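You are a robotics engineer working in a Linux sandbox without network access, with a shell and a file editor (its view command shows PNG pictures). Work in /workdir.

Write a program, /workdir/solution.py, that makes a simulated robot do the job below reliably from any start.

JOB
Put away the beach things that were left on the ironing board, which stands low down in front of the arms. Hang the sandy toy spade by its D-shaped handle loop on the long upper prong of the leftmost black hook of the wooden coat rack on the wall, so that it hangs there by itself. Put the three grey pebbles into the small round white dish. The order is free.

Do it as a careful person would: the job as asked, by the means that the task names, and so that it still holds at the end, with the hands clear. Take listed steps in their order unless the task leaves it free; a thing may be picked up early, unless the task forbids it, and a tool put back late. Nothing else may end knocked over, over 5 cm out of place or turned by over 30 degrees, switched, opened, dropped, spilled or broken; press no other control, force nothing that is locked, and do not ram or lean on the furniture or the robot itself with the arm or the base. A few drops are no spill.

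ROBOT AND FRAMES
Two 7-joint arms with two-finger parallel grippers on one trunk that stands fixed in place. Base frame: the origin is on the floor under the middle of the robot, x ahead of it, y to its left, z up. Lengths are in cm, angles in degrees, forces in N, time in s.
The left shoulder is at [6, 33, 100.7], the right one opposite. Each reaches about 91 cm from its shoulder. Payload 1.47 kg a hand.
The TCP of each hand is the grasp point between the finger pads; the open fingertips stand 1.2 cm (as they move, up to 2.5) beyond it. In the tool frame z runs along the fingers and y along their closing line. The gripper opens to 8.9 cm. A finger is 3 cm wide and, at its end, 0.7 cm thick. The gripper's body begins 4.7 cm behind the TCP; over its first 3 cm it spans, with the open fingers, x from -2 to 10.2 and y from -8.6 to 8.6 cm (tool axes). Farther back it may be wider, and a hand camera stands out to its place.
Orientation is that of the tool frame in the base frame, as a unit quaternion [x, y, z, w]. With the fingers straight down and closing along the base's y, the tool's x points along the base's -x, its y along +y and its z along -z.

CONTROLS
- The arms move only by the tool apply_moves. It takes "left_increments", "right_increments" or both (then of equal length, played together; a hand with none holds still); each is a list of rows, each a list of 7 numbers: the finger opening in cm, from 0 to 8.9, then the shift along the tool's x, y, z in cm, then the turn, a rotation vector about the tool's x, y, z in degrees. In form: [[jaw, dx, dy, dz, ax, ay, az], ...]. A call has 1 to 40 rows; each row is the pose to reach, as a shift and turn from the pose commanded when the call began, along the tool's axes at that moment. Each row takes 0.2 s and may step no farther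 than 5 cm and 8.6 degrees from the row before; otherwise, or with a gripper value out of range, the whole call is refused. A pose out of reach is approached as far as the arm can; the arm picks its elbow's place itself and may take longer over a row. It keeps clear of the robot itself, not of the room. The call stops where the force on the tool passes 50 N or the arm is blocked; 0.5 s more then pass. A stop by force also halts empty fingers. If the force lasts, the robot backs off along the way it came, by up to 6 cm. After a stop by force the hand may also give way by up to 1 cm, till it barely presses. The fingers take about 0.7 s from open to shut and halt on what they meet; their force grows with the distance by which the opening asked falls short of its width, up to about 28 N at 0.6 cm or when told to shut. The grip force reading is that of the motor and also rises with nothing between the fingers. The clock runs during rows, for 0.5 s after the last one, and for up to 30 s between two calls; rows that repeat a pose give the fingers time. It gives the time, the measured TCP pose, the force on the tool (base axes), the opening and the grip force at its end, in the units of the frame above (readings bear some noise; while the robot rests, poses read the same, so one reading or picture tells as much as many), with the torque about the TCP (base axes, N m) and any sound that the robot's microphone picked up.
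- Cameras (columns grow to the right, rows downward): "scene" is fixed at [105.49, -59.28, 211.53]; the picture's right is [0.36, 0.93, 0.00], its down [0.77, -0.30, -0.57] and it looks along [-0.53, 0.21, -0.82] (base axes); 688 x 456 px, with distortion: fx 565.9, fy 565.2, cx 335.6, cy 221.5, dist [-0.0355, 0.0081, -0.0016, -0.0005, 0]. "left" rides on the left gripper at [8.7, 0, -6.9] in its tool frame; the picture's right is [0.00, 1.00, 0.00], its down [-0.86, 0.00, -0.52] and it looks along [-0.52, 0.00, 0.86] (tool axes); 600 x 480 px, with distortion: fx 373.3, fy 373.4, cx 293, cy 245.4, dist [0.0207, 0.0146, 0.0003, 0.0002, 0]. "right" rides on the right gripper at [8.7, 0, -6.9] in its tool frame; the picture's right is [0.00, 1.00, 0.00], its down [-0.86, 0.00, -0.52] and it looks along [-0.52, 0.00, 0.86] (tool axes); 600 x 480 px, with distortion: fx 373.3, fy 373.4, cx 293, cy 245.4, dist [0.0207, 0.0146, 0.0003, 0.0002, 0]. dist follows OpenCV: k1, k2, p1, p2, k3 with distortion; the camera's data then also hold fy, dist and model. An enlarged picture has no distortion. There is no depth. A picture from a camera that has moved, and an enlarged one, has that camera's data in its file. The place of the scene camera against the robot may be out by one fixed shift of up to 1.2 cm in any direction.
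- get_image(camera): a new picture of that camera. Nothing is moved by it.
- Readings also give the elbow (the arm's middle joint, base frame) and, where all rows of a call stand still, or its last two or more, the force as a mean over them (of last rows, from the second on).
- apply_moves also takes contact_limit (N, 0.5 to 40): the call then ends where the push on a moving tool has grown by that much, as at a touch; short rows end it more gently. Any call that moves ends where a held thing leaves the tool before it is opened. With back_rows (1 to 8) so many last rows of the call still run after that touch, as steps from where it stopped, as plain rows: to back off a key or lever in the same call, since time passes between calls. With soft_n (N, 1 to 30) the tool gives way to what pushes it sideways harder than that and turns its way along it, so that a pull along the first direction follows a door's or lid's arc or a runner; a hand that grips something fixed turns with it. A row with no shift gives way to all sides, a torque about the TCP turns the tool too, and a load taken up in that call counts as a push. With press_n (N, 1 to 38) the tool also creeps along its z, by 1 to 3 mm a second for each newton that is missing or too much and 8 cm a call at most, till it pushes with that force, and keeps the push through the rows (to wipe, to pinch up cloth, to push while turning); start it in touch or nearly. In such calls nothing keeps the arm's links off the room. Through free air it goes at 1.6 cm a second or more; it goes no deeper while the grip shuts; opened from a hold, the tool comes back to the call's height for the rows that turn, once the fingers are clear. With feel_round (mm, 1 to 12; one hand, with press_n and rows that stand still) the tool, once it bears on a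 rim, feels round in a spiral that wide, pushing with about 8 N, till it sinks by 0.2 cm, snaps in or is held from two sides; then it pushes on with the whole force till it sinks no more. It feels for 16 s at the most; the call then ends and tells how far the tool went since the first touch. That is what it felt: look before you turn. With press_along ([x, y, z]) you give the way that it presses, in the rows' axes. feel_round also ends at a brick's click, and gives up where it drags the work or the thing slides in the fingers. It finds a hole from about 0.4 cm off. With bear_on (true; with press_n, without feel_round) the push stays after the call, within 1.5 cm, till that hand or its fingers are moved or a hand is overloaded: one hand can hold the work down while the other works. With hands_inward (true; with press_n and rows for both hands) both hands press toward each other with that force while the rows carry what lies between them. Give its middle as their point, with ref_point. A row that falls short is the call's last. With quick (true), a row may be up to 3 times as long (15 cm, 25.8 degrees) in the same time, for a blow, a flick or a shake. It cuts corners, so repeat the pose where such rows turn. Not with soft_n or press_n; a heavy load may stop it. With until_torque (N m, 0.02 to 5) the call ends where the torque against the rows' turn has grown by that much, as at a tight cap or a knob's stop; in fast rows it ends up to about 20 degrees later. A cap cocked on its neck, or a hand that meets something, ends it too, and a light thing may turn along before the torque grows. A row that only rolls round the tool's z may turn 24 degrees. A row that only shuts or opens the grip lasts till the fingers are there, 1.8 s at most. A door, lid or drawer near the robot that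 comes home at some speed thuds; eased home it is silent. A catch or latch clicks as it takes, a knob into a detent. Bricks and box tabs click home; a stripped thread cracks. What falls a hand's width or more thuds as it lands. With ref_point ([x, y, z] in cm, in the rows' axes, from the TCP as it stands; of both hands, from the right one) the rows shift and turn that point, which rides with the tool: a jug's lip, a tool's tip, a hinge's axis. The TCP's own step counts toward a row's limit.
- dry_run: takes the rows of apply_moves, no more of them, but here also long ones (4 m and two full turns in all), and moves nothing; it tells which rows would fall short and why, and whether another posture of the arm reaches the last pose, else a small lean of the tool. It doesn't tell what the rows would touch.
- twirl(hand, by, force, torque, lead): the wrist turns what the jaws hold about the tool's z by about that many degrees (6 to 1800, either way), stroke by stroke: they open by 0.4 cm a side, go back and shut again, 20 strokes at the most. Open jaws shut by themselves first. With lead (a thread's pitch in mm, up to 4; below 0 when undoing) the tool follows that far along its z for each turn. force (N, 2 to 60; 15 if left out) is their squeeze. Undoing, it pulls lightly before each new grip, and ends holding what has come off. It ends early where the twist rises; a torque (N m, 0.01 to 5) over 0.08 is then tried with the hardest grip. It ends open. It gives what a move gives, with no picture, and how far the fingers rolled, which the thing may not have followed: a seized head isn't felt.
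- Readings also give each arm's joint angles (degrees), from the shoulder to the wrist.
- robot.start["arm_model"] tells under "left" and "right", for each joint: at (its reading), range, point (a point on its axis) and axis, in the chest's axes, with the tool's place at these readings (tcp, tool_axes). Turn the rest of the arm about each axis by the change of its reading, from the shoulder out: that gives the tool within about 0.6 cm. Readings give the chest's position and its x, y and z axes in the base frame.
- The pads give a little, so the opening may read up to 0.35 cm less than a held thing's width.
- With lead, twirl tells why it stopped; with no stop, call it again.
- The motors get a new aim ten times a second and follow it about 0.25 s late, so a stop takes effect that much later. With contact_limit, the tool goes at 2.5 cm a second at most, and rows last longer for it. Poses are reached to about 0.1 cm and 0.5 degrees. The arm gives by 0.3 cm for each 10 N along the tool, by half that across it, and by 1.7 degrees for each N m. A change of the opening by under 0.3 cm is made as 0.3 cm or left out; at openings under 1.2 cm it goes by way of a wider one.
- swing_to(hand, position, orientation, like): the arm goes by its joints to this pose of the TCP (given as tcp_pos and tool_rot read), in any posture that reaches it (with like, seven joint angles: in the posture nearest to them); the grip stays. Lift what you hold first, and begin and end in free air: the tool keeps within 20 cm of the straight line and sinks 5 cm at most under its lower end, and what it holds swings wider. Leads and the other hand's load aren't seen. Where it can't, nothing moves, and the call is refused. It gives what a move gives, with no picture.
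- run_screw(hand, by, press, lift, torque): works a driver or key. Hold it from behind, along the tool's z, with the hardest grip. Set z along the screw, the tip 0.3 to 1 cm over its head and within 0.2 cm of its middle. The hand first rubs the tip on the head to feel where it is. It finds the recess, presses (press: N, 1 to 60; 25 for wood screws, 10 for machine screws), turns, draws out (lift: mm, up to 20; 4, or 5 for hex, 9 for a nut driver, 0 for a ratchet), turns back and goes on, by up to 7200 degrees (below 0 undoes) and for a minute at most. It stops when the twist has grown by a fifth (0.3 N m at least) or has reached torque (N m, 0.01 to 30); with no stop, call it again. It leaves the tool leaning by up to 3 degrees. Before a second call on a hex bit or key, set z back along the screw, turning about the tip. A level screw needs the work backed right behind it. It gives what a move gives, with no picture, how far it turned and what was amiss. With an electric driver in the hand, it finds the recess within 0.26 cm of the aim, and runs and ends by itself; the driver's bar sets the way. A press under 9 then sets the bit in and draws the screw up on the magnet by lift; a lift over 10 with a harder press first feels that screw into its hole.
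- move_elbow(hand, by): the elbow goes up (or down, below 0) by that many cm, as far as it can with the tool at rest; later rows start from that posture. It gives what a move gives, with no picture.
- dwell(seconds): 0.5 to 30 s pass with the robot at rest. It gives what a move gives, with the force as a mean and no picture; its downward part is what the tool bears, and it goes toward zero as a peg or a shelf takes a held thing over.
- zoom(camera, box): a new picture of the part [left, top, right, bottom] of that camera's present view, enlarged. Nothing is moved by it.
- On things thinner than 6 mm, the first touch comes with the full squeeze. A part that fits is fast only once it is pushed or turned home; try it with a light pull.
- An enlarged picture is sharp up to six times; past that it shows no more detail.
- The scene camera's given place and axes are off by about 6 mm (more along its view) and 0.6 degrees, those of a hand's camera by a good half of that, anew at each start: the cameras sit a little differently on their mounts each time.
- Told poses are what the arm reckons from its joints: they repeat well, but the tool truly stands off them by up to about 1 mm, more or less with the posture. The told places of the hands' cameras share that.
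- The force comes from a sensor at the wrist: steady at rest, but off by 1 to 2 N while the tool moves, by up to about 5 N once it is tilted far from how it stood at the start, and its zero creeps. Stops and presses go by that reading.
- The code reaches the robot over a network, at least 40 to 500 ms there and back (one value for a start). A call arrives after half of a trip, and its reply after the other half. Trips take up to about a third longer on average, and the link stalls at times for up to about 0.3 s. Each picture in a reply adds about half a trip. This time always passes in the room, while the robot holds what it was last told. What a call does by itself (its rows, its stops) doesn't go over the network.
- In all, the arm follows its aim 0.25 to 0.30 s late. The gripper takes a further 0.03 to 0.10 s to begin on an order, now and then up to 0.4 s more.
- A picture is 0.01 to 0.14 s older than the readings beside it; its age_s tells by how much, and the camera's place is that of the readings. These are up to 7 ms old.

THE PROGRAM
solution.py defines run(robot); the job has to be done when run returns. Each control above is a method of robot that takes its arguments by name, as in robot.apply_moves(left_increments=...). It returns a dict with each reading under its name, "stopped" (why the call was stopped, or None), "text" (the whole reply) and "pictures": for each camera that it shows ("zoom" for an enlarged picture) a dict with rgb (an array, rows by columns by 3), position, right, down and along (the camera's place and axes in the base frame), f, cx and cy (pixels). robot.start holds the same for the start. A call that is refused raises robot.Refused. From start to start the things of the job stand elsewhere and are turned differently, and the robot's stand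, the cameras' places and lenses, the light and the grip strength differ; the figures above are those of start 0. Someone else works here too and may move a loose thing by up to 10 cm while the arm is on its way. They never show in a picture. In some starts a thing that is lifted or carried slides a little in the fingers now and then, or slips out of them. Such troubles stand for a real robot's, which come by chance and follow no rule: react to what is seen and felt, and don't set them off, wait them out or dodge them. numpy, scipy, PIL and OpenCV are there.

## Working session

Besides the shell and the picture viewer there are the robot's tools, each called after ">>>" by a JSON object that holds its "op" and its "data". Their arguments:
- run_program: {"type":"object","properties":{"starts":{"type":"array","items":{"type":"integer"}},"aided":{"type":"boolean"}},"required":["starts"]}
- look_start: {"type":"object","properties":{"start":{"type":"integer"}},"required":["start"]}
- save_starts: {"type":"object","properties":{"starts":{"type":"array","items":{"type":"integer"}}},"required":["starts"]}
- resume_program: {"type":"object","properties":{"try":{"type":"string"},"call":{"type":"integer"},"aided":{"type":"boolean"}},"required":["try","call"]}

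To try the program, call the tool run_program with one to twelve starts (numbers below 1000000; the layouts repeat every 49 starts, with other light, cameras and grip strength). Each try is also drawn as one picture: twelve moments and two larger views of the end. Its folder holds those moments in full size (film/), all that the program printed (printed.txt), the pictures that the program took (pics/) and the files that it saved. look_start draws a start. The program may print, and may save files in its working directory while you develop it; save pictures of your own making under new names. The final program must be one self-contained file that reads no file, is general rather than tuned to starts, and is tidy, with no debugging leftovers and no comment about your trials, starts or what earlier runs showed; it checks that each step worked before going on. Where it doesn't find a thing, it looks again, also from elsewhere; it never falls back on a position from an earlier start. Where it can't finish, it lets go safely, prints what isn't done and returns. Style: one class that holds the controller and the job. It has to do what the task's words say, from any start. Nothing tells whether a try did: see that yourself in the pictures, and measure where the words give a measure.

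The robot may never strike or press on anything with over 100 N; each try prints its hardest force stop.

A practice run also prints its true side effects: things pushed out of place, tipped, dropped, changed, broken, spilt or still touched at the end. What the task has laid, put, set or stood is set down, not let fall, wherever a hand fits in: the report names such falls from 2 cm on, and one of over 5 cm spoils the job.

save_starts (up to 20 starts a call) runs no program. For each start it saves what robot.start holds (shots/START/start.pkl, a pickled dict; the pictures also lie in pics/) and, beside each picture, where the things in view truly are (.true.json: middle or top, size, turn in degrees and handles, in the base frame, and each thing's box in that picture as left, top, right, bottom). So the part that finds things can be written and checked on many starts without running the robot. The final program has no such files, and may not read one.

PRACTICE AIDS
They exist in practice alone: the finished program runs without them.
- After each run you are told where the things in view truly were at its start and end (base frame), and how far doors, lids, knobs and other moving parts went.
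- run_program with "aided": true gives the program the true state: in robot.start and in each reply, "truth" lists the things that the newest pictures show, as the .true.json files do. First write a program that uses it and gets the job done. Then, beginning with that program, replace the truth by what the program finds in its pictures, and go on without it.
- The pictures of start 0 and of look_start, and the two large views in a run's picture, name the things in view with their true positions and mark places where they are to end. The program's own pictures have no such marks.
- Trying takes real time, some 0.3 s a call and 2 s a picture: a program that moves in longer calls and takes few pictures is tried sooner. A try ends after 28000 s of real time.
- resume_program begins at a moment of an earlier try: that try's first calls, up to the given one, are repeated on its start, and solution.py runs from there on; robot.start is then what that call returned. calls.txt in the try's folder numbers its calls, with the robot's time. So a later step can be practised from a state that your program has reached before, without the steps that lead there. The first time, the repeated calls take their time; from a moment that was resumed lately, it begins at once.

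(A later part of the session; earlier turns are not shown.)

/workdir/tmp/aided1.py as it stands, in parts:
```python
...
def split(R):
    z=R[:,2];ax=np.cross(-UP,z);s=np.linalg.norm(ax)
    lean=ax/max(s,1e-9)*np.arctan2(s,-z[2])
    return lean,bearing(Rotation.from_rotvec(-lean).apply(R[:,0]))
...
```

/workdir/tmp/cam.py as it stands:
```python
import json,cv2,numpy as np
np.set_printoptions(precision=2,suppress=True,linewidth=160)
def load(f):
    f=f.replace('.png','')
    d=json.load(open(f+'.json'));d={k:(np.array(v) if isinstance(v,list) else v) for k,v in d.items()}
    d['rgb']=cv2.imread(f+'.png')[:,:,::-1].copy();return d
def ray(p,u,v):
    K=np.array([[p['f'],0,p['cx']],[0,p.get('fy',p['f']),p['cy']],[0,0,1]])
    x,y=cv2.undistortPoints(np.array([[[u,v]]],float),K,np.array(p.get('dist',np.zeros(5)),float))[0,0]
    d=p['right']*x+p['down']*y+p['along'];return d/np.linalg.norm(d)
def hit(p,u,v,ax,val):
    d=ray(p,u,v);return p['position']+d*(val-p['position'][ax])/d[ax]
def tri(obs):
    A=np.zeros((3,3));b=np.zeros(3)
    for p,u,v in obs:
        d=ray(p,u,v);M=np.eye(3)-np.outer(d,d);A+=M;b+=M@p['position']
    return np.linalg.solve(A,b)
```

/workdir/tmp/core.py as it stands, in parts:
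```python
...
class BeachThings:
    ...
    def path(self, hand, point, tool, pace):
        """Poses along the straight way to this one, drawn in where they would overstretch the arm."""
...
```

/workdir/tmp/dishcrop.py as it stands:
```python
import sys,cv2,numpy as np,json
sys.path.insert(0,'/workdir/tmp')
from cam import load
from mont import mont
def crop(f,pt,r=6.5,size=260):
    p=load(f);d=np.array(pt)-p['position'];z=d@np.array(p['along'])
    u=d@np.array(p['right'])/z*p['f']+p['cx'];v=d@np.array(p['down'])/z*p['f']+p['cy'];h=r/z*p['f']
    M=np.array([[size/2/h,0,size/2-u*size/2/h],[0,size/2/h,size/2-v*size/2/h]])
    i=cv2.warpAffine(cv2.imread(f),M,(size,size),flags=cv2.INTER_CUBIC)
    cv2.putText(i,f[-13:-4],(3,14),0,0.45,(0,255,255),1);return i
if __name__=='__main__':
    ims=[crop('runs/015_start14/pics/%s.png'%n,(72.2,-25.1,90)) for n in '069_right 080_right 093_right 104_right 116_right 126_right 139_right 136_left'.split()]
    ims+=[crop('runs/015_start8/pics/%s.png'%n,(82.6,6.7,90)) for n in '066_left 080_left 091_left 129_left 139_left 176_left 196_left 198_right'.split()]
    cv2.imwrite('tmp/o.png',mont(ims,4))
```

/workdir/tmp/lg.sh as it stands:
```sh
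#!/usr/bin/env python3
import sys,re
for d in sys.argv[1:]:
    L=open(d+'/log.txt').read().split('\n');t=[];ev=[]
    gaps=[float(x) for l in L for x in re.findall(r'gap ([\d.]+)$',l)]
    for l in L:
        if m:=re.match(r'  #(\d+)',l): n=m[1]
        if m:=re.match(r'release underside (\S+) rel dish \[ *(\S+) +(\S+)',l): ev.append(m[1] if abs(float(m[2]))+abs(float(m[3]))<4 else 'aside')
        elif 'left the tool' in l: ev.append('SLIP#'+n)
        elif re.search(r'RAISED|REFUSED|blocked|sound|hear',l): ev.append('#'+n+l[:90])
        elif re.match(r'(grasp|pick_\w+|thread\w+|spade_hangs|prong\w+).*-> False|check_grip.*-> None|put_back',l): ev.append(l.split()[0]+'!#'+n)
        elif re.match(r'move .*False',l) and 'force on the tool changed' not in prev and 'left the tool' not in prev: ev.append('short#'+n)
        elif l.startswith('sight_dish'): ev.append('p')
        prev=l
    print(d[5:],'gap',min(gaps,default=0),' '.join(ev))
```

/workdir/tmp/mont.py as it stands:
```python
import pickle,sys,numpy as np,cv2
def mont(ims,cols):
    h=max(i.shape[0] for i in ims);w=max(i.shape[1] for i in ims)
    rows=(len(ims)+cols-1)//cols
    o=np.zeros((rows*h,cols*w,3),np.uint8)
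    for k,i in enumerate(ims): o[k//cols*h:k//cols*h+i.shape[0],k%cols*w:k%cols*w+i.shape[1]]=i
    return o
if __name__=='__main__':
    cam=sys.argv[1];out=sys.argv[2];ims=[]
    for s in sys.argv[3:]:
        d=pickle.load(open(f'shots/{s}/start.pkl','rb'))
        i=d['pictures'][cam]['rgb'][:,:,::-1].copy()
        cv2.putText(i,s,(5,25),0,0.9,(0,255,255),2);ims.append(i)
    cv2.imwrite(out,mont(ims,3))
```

>>> {"op": "run_program", "data": {"starts": [19,16,29,20,21,22,23,24]}}

```text
start 19: the program ran to its end; ended at 361 s after 165 calls; force stops 0; side effects: none; picture: runs/019_start19/film.png
truly, at the start (base frame, cm): sand spade middle [60.0, -1.5, 88.7], turned 0.0 degrees; left coat rack hook top [40.0, -59.5, 161.8], turned 180.0 degrees; beach pebble middle [72.8, -9.3, 88.8], turned -79.0 degrees; ramekin middle [80.7, 19.0, 90.0], turned -91.0 degrees; beach pebble middle [85.2, 8.2, 88.8], turned -99.0 degrees; beach pebble middle [86.7, -6.5, 88.8], turned -148.0 degrees; right key safe code wheel middle [53.6, -58.3, 128.5], turned to 0.0 degrees (shut 0.0, open 324.0); key safe door middle [58.0, -58.4, 120.2], turned to -0.0 degrees (shut 0.0, open 95.0); middle key safe code wheel middle [58.0, -58.3, 128.5], turned to 0.0 degrees (shut 0.0, open 324.0); left key safe code wheel middle [62.4, -58.3, 128.5], turned to 0.0 degrees (shut 0.0, open 324.0)
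truly, at the end (base frame, cm): sand spade middle [40.2, -53.2, 148.1], turned -4.0 degrees; left coat rack hook top [40.0, -59.5, 161.8], turned 180.0 degrees; beach pebble middle [80.9, 18.5, 89.4], turned -112.0 degrees; ramekin middle [78.8, 18.8, 90.0], turned -92.0 degrees; beach pebble middle [77.0, 17.8, 89.4], turned -83.0 degrees; beach pebble middle [79.0, 20.4, 90.3], turned -57.0 degrees; right key safe code wheel middle [53.6, -58.3, 128.5], turned to 0.0 degrees (shut 0.0, open 324.0); middle key safe code wheel middle [58.0, -58.3, 128.5], turned to 0.0 degrees (shut 0.0, open 324.0); key safe door middle [58.0, -58.4, 120.2], turned to -0.0 degrees (shut 0.0, open 95.0); left key safe code wheel middle [62.4, -58.3, 128.5], turned to 0.0 degrees (shut 0.0, open 324.0)
truly, parts that move: right key safe code wheel turns from 0 (shut) to 324 (open) degrees: 0 at the start, 0 to 0 on the way, 0 at the end; key safe door turns from 0 (shut) to 95 (open) degrees: -0 at the start, -0 to -0 on the way, -0 at the end; middle key safe code wheel turns from 0 (shut) to 324 (open) degrees: 0 at the start, 0 to 0 on the way, 0 at the end; left key safe code wheel turns from 0 (shut) to 324 (open) degrees: 0 at the start, 0 to 0 on the way, 0 at the end
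The spade hangs on the leftmost hook and the pebbles are in the dish.

start 16: the program ran to its end; ended at 276 s after 127 calls; force stops 0; side effects: none; picture: runs/019_start16/film.png
truly, at the start (base frame, cm): sand spade middle [60.0, -1.5, 88.7], turned 0.0 degrees; left coat rack hook top [40.0, -59.5, 161.8], turned 180.0 degrees; beach pebble middle [76.2, -10.6, 88.8], turned -58.0 degrees; ramekin middle [80.3, 15.8, 90.0], turned 55.0 degrees; beach pebble middle [69.5, 22.8, 88.8], turned -173.0 degrees; beach pebble middle [82.9, -16.7, 88.8], turned -115.0 degrees; right key safe code wheel middle [53.6, -58.3, 128.5], turned to 0.0 degrees (shut 0.0, open 324.0); key safe door middle [58.0, -58.4, 120.2], turned to -0.0 degrees (shut 0.0, open 95.0); middle key safe code wheel middle [58.0, -58.3, 128.5], turned to 0.0 degrees (shut 0.0, open 324.0); left key safe code wheel middle [62.4, -58.3, 128.5], turned to 0.0 degrees (shut 0.0, open 324.0)
truly, at the end (base frame, cm): sand spade middle [40.0, -53.3, 148.1], turned 0.0 degrees; left coat rack hook top [40.0, -59.5, 161.8], turned 180.0 degrees; beach pebble middle [78.8, 16.4, 89.8], turned -19.0 degrees; ramekin middle [80.1, 15.7, 90.0], turned 56.0 degrees; beach pebble middle [81.7, 15.3, 89.4], turned -130.0 degrees; beach pebble middle [80.8, 18.1, 89.9], turned 157.0 degrees; right key safe code wheel middle [53.6, -58.3, 128.5], turned to 0.0 degrees (shut 0.0, open 324.0); key safe door middle [58.0, -58.4, 120.2], turned to -0.0 degrees (shut 0.0, open 95.0); middle key safe code wheel middle [58.0, -58.3, 128.5], turned to 0.0 degrees (shut 0.0, open 324.0); left key safe code wheel middle [62.4, -58.3, 128.5], turned to 0.0 degrees (shut 0.0, open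 324.0)
truly, parts that move: right key safe code wheel turns from 0 (shut) to 324 (open) degrees: 0 at the start, 0 to 0 on the way, 0 at the end; key safe door turns from 0 (shut) to 95 (open) degrees: -0 at the start, -0 to -0 on the way, -0 at the end; middle key safe code wheel turns from 0 (shut) to 324 (open) degrees: 0 at the start, 0 to 0 on the way, 0 at the end; left key safe code wheel turns from 0 (shut) to 324 (open) degrees: 0 at the start, 0 to 0 on the way, 0 at the end
The spade hangs on the leftmost hook and the pebbles are in the dish.

start 29: the program ran to its end; ended at 343 s after 161 calls; force stops 0; side effects: none; picture: runs/019_start29/film.png
truly, at the start (base frame, cm): sand spade middle [60.0, -1.5, 88.7], turned 0.0 degrees; left coat rack hook top [40.0, -59.5, 161.8], turned 180.0 degrees; beach pebble middle [86.2, -10.8, 88.8], turned 63.0 degrees; ramekin middle [81.6, 8.9, 90.0], turned -167.0 degrees; beach pebble middle [78.5, 23.7, 88.8], turned -115.0 degrees; beach pebble middle [84.7, -21.0, 88.8], turned -85.0 degrees; right key safe code wheel middle [53.6, -58.3, 128.5], turned to 0.0 degrees (shut 0.0, open 324.0); key safe door middle [58.0, -58.4, 120.2], turned to -0.0 degrees (shut 0.0, open 95.0); middle key safe code wheel middle [58.0, -58.3, 128.5], turned to 0.0 degrees (shut 0.0, open 324.0); left key safe code wheel middle [62.4, -58.3, 128.5], turned to 0.0 degrees (shut 0.0, open 324.0)
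truly, at the end (base frame, cm): sand spade middle [40.0, -53.4, 148.1], turned 0.0 degrees; left coat rack hook top [40.0, -59.5, 161.8], turned 180.0 degrees; beach pebble middle [80.7, 10.9, 92.5], turned 94.0 degrees; ramekin middle [81.3, 9.3, 90.0], turned -167.0 degrees; beach pebble middle [82.3, 8.8, 89.4], turned -131.0 degrees; beach pebble middle [79.6, 9.2, 89.9], turned -156.0 degrees; right key safe code wheel middle [53.6, -58.3, 128.5], turned to 0.0 degrees (shut 0.0, open 324.0); key safe door middle [58.0, -58.4, 120.2], turned to -0.0 degrees (shut 0.0, open 95.0); middle key safe code wheel middle [58.0, -58.3, 128.5], turned to 0.0 degrees (shut 0.0, open 324.0); left key safe code wheel middle [62.4, -58.3, 128.5], turned to 0.0 degrees (shut 0.0, open 324.0)
truly, parts that move: right key safe code wheel turns from 0 (shut) to 324 (open) degrees: 0 at the start, 0 to 0 on the way, 0 at the end; key safe door turns from 0 (shut) to 95 (open) degrees: -0 at the start, -0 to -0 on the way, -0 at the end; middle key safe code wheel turns from 0 (shut) to 324 (open) degrees: 0 at the start, 0 to 0 on the way, 0 at the end; left key safe code wheel turns from 0 (shut) to 324 (open) degrees: 0 at the start, 0 to 0 on the way, 0 at the end
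The spade hangs on the leftmost hook and the pebbles are in the dish.

start 20: the program ran to its end; ended at 253 s after 127 calls; force stops 0; side effects: none; picture: runs/019_start20/film.png
truly, at the start (base frame, cm): sand spade middle [55.0, -1.5, 88.7], turned 0.0 degrees; left coat rack hook top [35.0, -59.5, 161.8], turned 180.0 degrees; beach pebble middle [80.2, -18.4, 88.8], turned 135.0 degrees; ramekin middle [67.9, 15.9, 90.0], turned 112.0 degrees; beach pebble middle [67.3, 33.6, 88.8], turned -3.0 degrees; beach pebble middle [75.9, -8.7, 88.8], turned -129.0 degrees; right key safe code wheel middle [48.6, -58.3, 128.5], turned to 0.0 degrees (shut 0.0, open 324.0); key safe door middle [53.0, -58.4, 120.2], turned to -0.0 degrees (shut 0.0, open 95.0); middle key safe code wheel middle [53.0, -58.3, 128.5], turned to 0.0 degrees (shut 0.0, open 324.0); left key safe code wheel middle [57.4, -58.3, 128.5], turned to 0.0 degrees (shut 0.0, open 324.0)
truly, at the end (base frame, cm): sand spade middle [35.2, -53.5, 148.1], turned -1.0 degrees; left coat rack hook top [35.0, -59.5, 161.8], turned 180.0 degrees; beach pebble middle [69.2, 13.9, 90.1], turned -141.0 degrees; ramekin middle [67.9, 16.0, 90.0], turned 110.0 degrees; beach pebble middle [69.3, 16.6, 89.4], turned 24.0 degrees; beach pebble middle [65.9, 16.3, 89.8], turned -122.0 degrees; right key safe code wheel middle [48.6, -58.3, 128.5], turned to 0.0 degrees (shut 0.0, open 324.0); key safe door middle [53.0, -58.4, 120.2], turned to -0.0 degrees (shut 0.0, open 95.0); middle key safe code wheel middle [53.0, -58.3, 128.5], turned to 0.0 degrees (shut 0.0, open 324.0); left key safe code wheel middle [57.4, -58.3, 128.5], turned to 0.0 degrees (shut 0.0, open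 324.0)
truly, parts that move: right key safe code wheel turns from 0 (shut) to 324 (open) degrees: 0 at the start, 0 to 0 on the way, 0 at the end; key safe door turns from 0 (shut) to 95 (open) degrees: -0 at the start, -0 to -0 on the way, -0 at the end; middle key safe code wheel turns from 0 (shut) to 324 (open) degrees: 0 at the start, 0 to 0 on the way, 0 at the end; left key safe code wheel turns from 0 (shut) to 324 (open) degrees: 0 at the start, 0 to 0 on the way, 0 at the end
The spade hangs on the leftmost hook and the pebbles are in the dish.

start 21: the program ran to its end; ended at 244 s after 122 calls; force stops 0; side effects: none; picture: runs/019_start21/film.png
truly, at the start (base frame, cm): sand spade middle [45.0, -11.5, 88.7], turned 0.0 degrees; left coat rack hook top [25.0, -69.5, 161.8], turned 180.0 degrees; beach pebble middle [54.8, -20.2, 88.8], turned -27.0 degrees; ramekin middle [65.4, -24.0, 90.0], turned 175.0 degrees; beach pebble middle [60.6, -12.2, 88.8], turned 168.0 degrees; beach pebble middle [54.0, -27.4, 88.8], turned 40.0 degrees; right key safe code wheel middle [38.6, -68.3, 128.5], turned to 0.0 degrees (shut 0.0, open 324.0); key safe door middle [43.0, -68.4, 120.2], turned to -0.0 degrees (shut 0.0, open 95.0); middle key safe code wheel middle [43.0, -68.3, 128.5], turned to 0.0 degrees (shut 0.0, open 324.0); left key safe code wheel middle [47.4, -68.3, 128.5], turned to 0.0 degrees (shut 0.0, open 324.0)
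truly, at the end (base frame, cm): sand spade middle [25.1, -63.3, 148.1], turned -1.0 degrees; left coat rack hook top [25.0, -69.5, 161.8], turned 180.0 degrees; beach pebble middle [65.9, -22.1, 90.1], turned 12.0 degrees; ramekin middle [65.4, -24.1, 90.0], turned 177.0 degrees; beach pebble middle [66.9, -24.4, 89.4], turned 161.0 degrees; beach pebble middle [63.7, -24.4, 89.8], turned -29.0 degrees; right key safe code wheel middle [38.6, -68.3, 128.5], turned to 0.0 degrees (shut 0.0, open 324.0); middle key safe code wheel middle [43.0, -68.3, 128.5], turned to 0.0 degrees (shut 0.0, open 324.0); key safe door middle [43.0, -68.4, 120.2], turned to -0.0 degrees (shut 0.0, open 95.0); left key safe code wheel middle [47.4, -68.3, 128.5], turned to 0.0 degrees (shut 0.0, open 324.0)
truly, parts that move: right key safe code wheel turns from 0 (shut) to 324 (open) degrees: 0 at the start, 0 to 0 on the way, 0 at the end; key safe door turns from 0 (shut) to 95 (open) degrees: -0 at the start, -0 to -0 on the way, -0 at the end; middle key safe code wheel turns from 0 (shut) to 324 (open) degrees: 0 at the start, 0 to 0 on the way, 0 at the end; left key safe code wheel turns from 0 (shut) to 324 (open) degrees: 0 at the start, 0 to 0 on the way, 0 at the end
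The spade hangs on the leftmost hook and the pebbles are in the dish.

start 22: the program ran to its end; ended at 263 s after 128 calls; force stops 0; side effects: none; picture: runs/019_start22/film.png
truly, at the start (base frame, cm): sand spade middle [40.0, -16.5, 88.7], turned 0.0 degrees; left coat rack hook top [20.0, -74.5, 161.8], turned 180.0 degrees; beach pebble middle [61.2, -10.9, 88.8], turned 122.0 degrees; ramekin middle [51.4, 0.4, 90.0], turned -172.0 degrees; beach pebble middle [58.7, -25.0, 88.8], turned 17.0 degrees; beach pebble middle [49.2, -29.9, 88.8], turned 93.0 degrees; right key safe code wheel middle [33.6, -73.3, 128.5], turned to 0.0 degrees (shut 0.0, open 324.0); key safe door middle [38.0, -73.4, 120.2], turned to -0.0 degrees (shut 0.0, open 95.0); middle key safe code wheel middle [38.0, -73.3, 128.5], turned to 0.0 degrees (shut 0.0, open 324.0); left key safe code wheel middle [42.4, -73.3, 128.5], turned to 0.0 degrees (shut 0.0, open 324.0)
truly, at the end (base frame, cm): sand spade middle [19.9, -68.4, 148.1], turned 0.0 degrees; left coat rack hook top [20.0, -74.5, 161.8], turned 180.0 degrees; beach pebble middle [52.2, -0.8, 91.2], turned 79.0 degrees; ramekin middle [51.7, 0.4, 90.0], turned -171.0 degrees; beach pebble middle [53.3, 0.6, 89.4], turned 21.0 degrees; beach pebble middle [50.0, 0.8, 89.9], turned 57.0 degrees; right key safe code wheel middle [33.6, -73.3, 128.5], turned to 0.0 degrees (shut 0.0, open 324.0); middle key safe code wheel middle [38.0, -73.3, 128.5], turned to 0.0 degrees (shut 0.0, open 324.0); key safe door middle [38.0, -73.4, 120.2], turned to -0.0 degrees (shut 0.0, open 95.0); left key safe code wheel middle [42.4, -73.3, 128.5], turned to 0.0 degrees (shut 0.0, open 324.0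)
truly, parts that move: right key safe code wheel turns from 0 (shut) to 324 (open) degrees: 0 at the start, 0 to 0 on the way, 0 at the end; key safe door turns from 0 (shut) to 95 (open) degrees: -0 at the start, -0 to -0 on the way, -0 at the end; middle key safe code wheel turns from 0 (shut) to 324 (open) degrees: 0 at the start, 0 to 0 on the way, 0 at the end; left key safe code wheel turns from 0 (shut) to 324 (open) degrees: 0 at the start, 0 to 0 on the way, 0 at the end
The spade hangs on the leftmost hook and the pebbles are in the dish.

start 23: the program ran to its end; ended at 325 s after 155 calls; force stops 0; side effects: none; picture: runs/019_start23/film.png
truly, at the start (base frame, cm): sand spade middle [50.0, -16.5, 88.7], turned 0.0 degrees; left coat rack hook top [30.0, -74.5, 161.8], turned 180.0 degrees; beach pebble middle [73.1, -23.5, 88.8], turned -52.0 degrees; ramekin middle [67.4, 4.4, 90.0], turned 150.0 degrees; beach pebble middle [46.1, 12.6, 88.8], turned 98.0 degrees; beach pebble middle [69.2, -32.0, 88.8], turned 120.0 degrees; right key safe code wheel middle [43.6, -73.3, 128.5], turned to 0.0 degrees (shut 0.0, open 324.0); key safe door middle [48.0, -73.4, 120.2], turned to -0.0 degrees (shut 0.0, open 95.0); middle key safe code wheel middle [48.0, -73.3, 128.5], turned to 0.0 degrees (shut 0.0, open 324.0)
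truly, at the end (base frame, cm): sand spade middle [29.9, -68.4, 148.1], turned 0.0 degrees; left coat rack hook top [30.0, -74.5, 161.8], turned 180.0 degrees; beach pebble middle [66.1, 3.3, 89.9], turned -27.0 degrees; ramekin middle [67.6, 4.2, 90.0], turned 151.0 degrees; beach pebble middle [68.5, 6.8, 90.3], turned 150.0 degrees; beach pebble middle [69.0, 4.3, 89.4], turned 6.0 degrees; right key safe code wheel middle [43.6, -73.3, 128.5], turned to 0.0 degrees (shut 0.0, open 324.0)
truly, parts that move: right key safe code wheel turns from 0 (shut) to 324 (open) degrees: 0 at the start, 0 to 0 on the way, 0 at the end; key safe door turns from 0 (shut) to 95 (open) degrees: -0 at the start, -0 to -0 on the way, -0 at the end; middle key safe code wheel turns from 0 (shut) to 324 (open) degrees: 0 at the start, 0 to 0 on the way, 0 at the end; left key safe code wheel turns from 0 (shut) to 324 (open) degrees: 0 at the start, 0 to 0 on the way, 0 at the end
The spade hangs on the leftmost hook and the pebbles are in the dish.

start 24: the program ran to its end; ended at 275 s after 124 calls; force stops 0; side effects: none; picture: runs/019_start24/film.png
truly, at the start (base frame, cm): sand spade middle [50.0, -16.5, 88.7], turned 0.0 degrees; left coat rack hook top [30.0, -74.5, 161.8], turned 180.0 degrees; beach pebble middle [73.9, -33.3, 88.8], turned -160.0 degrees; ramekin middle [62.0, -0.5, 90.0], turned -167.0 degrees; beach pebble middle [61.8, 20.1, 88.8], turned 124.0 degrees; beach pebble middle [62.1, -15.0, 88.8], turned -109.0 degrees; right key safe code wheel middle [43.6, -73.3, 128.5], turned to 0.0 degrees (shut 0.0, open 324.0); key safe door middle [48.0, -73.4, 120.2], turned to -0.0 degrees (shut 0.0, open 95.0);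 middle key safe code wheel middle [48.0, -73.3, 128.5], turned to 0.0 degrees (shut 0.0, open 324.0)
truly, at the end (base frame, cm): sand spade middle [29.8, -68.3, 148.1], turned 0.0 degrees; left coat rack hook top [30.0, -74.5, 161.8], turned 180.0 degrees; beach pebble middle [63.4, 0.6, 91.1], turned -122.0 degrees; ramekin middle [62.2, -0.4, 90.0], turned -168.0 degrees; beach pebble middle [63.6, -1.0, 89.4], turned 173.0 degrees; beach pebble middle [60.4, 0.2, 89.7], turned -149.0 degrees; right key safe code wheel middle [43.6, -73.3, 128.5], turned to 0.0 degrees (shut 0.0, open 324.0)
truly, parts that move: right key safe code wheel turns from 0 (shut) to 324 (open) degrees: 0 at the start, 0 to 0 on the way, 0 at the end; key safe door turns from 0 (shut) to 95 (open) degrees: -0 at the start, -0 to -0 on the way, -0 at the end; middle key safe code wheel turns from 0 (shut) to 324 (open) degrees: 0 at the start, 0 to 0 on the way, 0 at the end; left key safe code wheel turns from 0 (shut) to 324 (open) degrees: 0 at the start, 0 to 0 on the way, 0 at the end
The spade hangs on the leftmost hook and the pebbles are in the dish.
```

```bash
cd /workdir && tmp/lg.sh runs/019_start*; f(){ awk -v a=$2 -v b=$3 '/^  #/{n=substr($1,2)+0} n>=a&&n<=b' runs/019_start$1/log.txt | cut -c1-230 | sed 's/told mount.*//; s/q \[[^]]*\]//; s/gap .*//'; echo; }; f 29 138 158 | grep -v "^notice\|^move"; grep -h "^sight_dish\|^release und" runs/019_start19/log.txt | cut -c1-200
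```

```text
019_start16 gap 17.0 p 0.46 p 2.23 p aside p 3.05
019_start19 gap 16.9 SLIP#32 grasp!#34 pick_spade!#34 p 0.96 SLIP#95 p p p aside p 1.88
019_start20 gap 16.3 grasp!#60 pick_pebble!#60 p 0.55 p 1.74 p p 2.70
019_start21 gap 23.2 p 0.64 p 2.24 p p p 3.21
019_start22 gap 25.2 grasp!#59 pick_pebble!#59 p 0.58 p 2.04 p p 2.71
019_start23 gap 26.7 SLIP#60 grasp!#62 pick_pebble!#62 SLIP#75 p grasp!#89 pick_pebble!#89 p 0.55 p 1.92 p 3.16
019_start24 gap 26.7 p 0.71 p 2.07 SLIP#97 grasp!#99 pick_pebble!#99 p 3.25
019_start29 gap 17.2 p 0.85 grasp!#79 pick_pebble!#79 p aside p 1.72 p aside p 3.15
  #138 295s apply left [ 58.2   16.74 125.29]  w 8.89 F [-0.1, -1.2, -0.2]   
  #139 look left settle [0. 0. 0.] 
  #140 298s apply right [ 57.96 -23.35 125.37]  w 8.89 F [0.5, -0.6, -0.4]   
  #141 look right settle [0. 0. 0.] 
  #142 302s apply right [ 34.12 -30.08 123.66]  w 8.89 F [0.1, 0.0, -0.1]   
  #143 307s apply left [61.1  -0.78 97.42]  w 5.19 F [0.5, -0.8, -0.2]   
  #144 look left settle [0. 0. 0.] 
  #145 309s apply left [61.15 -0.69 97.41]  w 5.48 F [0.3, -1.0, 0.1]   
  #146 313s apply left [61.21 -0.63 90.88]  w 5.48 F [0.3, -1.0, 0.1]   
  #147 314s apply left [61.22 -0.63 90.87]  w 3.17 F [0.7, -0.9, 0.1]   
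  #148 315s apply left [61.18 -0.63 95.85]  w 3.17 F [0.5, -0.8, -0.4]   
grasp (left,<cost=14.59 hand=left heading=-96.51 tilt=18 point=[61.19 -0.65 90.9 ] opening=5.47 inside=[-0.46 -0.    1.99]>,1.50,5.20) -> True  
pick_pebble (<point=[61.18 -0.83 88.87] area=9.56>,<cost=13.62 hand=left heading=-96.61 tilt=18 point=[61.12 -0.76 90.91] opening=5.23 inside=[-0.47 -0.    2.  ]>) -> True  
  #149 318s apply left [79.08 13.3  96.42]  w 3.17 F [0.3, -0.8, -0.9]   
  #150 look left settle [0. 0. 0.] 
sight_dish (left,90) -> <cost=-1.24 heading=-67.45 offset=[-0.3  1.5  0. ]> [81.27  9.26 87.97] 
  #151 319s apply left [80.23 10.67 96.46]  w 3.17 F [0.4, -1.0, -0.4]   
  #152 323s apply left [80.18 10.62 94.55]  w 3.17 F [0.0, -0.5, 0.4] stopped in row 16 (left hand): the force on the tool changed by as much as   
release underside 3.15 rel dish [-0.38  1.5   4.67]
  #153 324s apply left [80.18 10.61 94.54]  w 3.81 F [0.2, -0.9, 0.0]   
  #154 325s apply left [80.17 10.54 97.57]  w 3.81 F [0.4, -1.1, -0.3]   
set_in_dish (left) -> True  
  #155 330s apply left [ 33.76  29.75 123.45]  w 8.89 F [0.4, -0.7, 0.0]   
  #156 333s apply left [ 58.16  16.61 125.16]  w 8.89 F [0.5, -1.2, -0.2]   
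  #157 look left settle [0. 0. 0.] 
  #158 336s apply right [ 58.05 -23.44 125.31]  w 8.89 F [0.8, -0.6, -0.5]   

sight_dish (left,0) -> <cost=-0.68 heading=-110.82 offset=[1.2 0.6 0. ]> [80.66 19.01 87.95] 
release underside 0.96 rel dish [1.16 0.64 2.62]
sight_dish (left,180) -> <cost=-1.64 heading=9.36 offset=[-1.8 -0.3  0. ]> [80.56 19.21 87.95] 
sight_dish (left,180) -> <cost=-1.34 heading=19.05 offset=[-1.5 -0.5  0. ]> [79.86 19.01 87.95] 
sight_dish (right,90) -> None [79.01 18.36 87.95] 
release underside -0.07 rel dish [-18.09 -18.96   0.84]
sight_dish (left,90) -> <cost=-1.05 heading=108.64 offset=[-0.2  1.5  0. ]> [79.26 18.21 87.95] 
release underside 1.88 rel dish [-0.19  1.44  3.42]
```

```bash
cd /workdir && cat > tmp/dc.py <<'E'
import sys,re,glob; sys.path.insert(0,'/workdir/tmp')
from dishcrop import *
# crops of the dish at every sighting and in the last survey
ims=[];N=int(sys.argv[1])
for d in sys.argv[2:]:
    pics=sorted(p for p in glob.glob(d+'/pics/*.png') if not p.split('/')[-1].startswith('000'))
    k=-1;sel=[];dish=None
    for l in open(d+'/log.txt'):
        if re.match(r'  #\d+ look',l): k+=1
        if l.startswith('sight_dish'):
            dish=[float(x) for x in re.findall(r'\[([^\]]*)\]',l)[-1].split()]; dish[2]=90.3
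            if 'None' not in l: sel.append((pics[k],dish))
    last=min(pics[-2:],key=lambda p:np.linalg.norm(np.array(load(p)['position'])[:2]-dish[:2]))
    row=[crop(p,q,size=240) for p,q in (sel+[(last,dish)])[-N:]]
    ims+=[np.zeros_like(row[0])]*(N-len(row))+row
cv2.imwrite('/workdir/tmp/o.png',mont(ims,N if N>3 else 2*N))
E
python3 tmp/dc.py 5 runs/019_start29 runs/019_start19 runs/019_start22 runs/019_start24;  f(){ awk -v a=$2 -v b=$3 '/^  #/{n=substr($1,2)+0} n>=a&&n<=b' runs/019_start$1/log.txt | cut -c1-230 | sed 's/told mount.*//; s/q \[[^]]*\]//; s/gap .*//'; echo; }; f 19 88 116 | grep -v "^move\|^pick" | cut -c1-150
```

```text
  #88 look right settle [0. 0. 0.] 
notice (<>,<>) -> None (dish,<point=[80.51 19.01 87.95] quality=0.70>,spade,None,(<point=[85.24  8.12 88.85] area=7.57>,<point=[86.4  -6.76 88.85] are
  #89 194s apply right [ 33.89 -30.08 123.71]  w 8.88 F [0.1, -0.3, -0.5]   
  #90 198s apply left [85.13  8.02 97.71]  w 6.01 F [0.3, 0.1, -0.2]   
  #91 look left settle [0. 0. 0.] 
notice (<>) -> None (dish,<point=[80.51 19.01 87.95] quality=0.70>,spade,None,(<point=[85.3   8.27 88.85] area=8.63>,<point=[86.4  -6.76 88.85] area=6
  #92 200s apply left [84.95  8.3  97.55]  w 6.29 F [0.4, 0.2, 0.1]   
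  #93 204s apply left [84.85  8.28 90.81]  w 6.29 F [0.6, 0.5, 0.6]   
  #94 206s apply left [84.86  8.28 90.86]  w 4.07 F [0.9, 0.0, 2.5]   
  #95 208s apply left [84.87  8.27 95.82]  w 2.93 F [0.5, 0.3, 0.1] stopped in row 4 (left hand): the held thing left the tool; the commanded p  
grasp (left,<cost=18.99 hand=left heading=-2.32 tilt=39 point=[84.95  8.28 90.86] opening=6.23 inside=[-0.99 -0.    1.78]>,1.50,5.20) -> True  
  #96 210s apply left [76.2  18.32 95.94]  w 0.0 F [0.6, 0.5, -0.2]   
  #97 look left settle [0. 0. 0.] 
notice (<>) -> None (dish,<point=[80.56 19.21 87.95] quality=0.62>,spade,None,(<point=[86.4  -6.76 88.85] area=6.11>)) 0.2cpu
sight_dish (left,180) -> <cost=-1.64 heading=9.36 offset=[-1.8 -0.3  0. ]> [80.56 19.21 87.95] 
  #98 212s apply left [79.02 18.97 96.  ]  w 0.0 F [0.6, 0.2, 0.3]   
  #99 217s apply left [79.   18.95 92.45]  w 0.0 F [-0.1, 0.1, -0.1]   
  #100 219s apply left [78.93 18.94 91.65]  w 0.0 F [0.0, 0.1, 0.4] stopped in row 8 (left hand): the force on the tool changed by as much as w  
  #101 221s apply left [78.98 18.9  91.92]  w 3.51 F [1.7, 0.2, 2.5]   
  #102 222s apply left [78.94 18.88 97.19]  w 3.6 F [0.4, 0.2, -0.3]   
set_in_dish (left) -> True  
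  #103 223s apply left [78.93 18.93 97.91]  w 3.6 F [0.3, 0.1, -0.2]   
  #104 228s apply left [ 34.    30.26 123.65]  w 8.83 F [0.4, 0.2, -0.4]   
  #105 230s apply left [ 58.09  16.29 125.24]  w 8.83 F [0.3, 0.4, 0.0]   
  #106 look left settle [0. 0. 0.] 
  #107 234s apply right [ 58.03 -23.56 125.18]  w 8.88 F [0.5, 0.0, -0.8]   
  #108 look right settle [0. 0. 0.] 
notice (<>,<>) -> None (dish,<point=[79.66 18.76 87.95] quality=0.70>,spade,None,(<point=[85.7   7.36 88.85] area=7.80>,<point=[86.36 -6.78 88.85] are
  #109 238s apply right [ 34.01 -29.94 123.7 ]  w 8.88 F [0.0, 0.1, -0.6]   
  #110 242s apply left [85.28  7.29 97.35]  w 5.84 F [0.4, 0.2, 0.7]   
  #111 look left settle [0. 0. 0.] 
notice (<>) -> None (dish,<point=[79.66 18.76 87.95] quality=0.70>,spade,None,(<point=[85.61  7.58 88.85] area=8.70>,<point=[86.36 -6.78 88.85] area=6
  #112 244s apply left [85.26  7.63 97.32]  w 6.16 F [0.5, 0.1, 0.1]   
  #113 247s apply left [85.36  7.56 90.78]  w 6.16 F [0.4, 0.2, 0.4]   
  #114 249s apply left [85.34  7.54 90.96]  w 3.49 F [1.2, 0.3, 2.3]   
  #115 250s apply left [85.29  7.53 95.62]  w 3.49 F [0.4, -0.2, -0.5]   
grasp (left,<cost=19.19 hand=left heading=2.29 tilt=42 point=[85.29  7.57 90.84] opening=6.16 inside=[-1.04 -0.    1.75]>,1.50,5.20) -> True  
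  #116 253s apply left [75.53 17.29 96.07]  w 3.49 F [0.4, 0.1, -0.1]   
```

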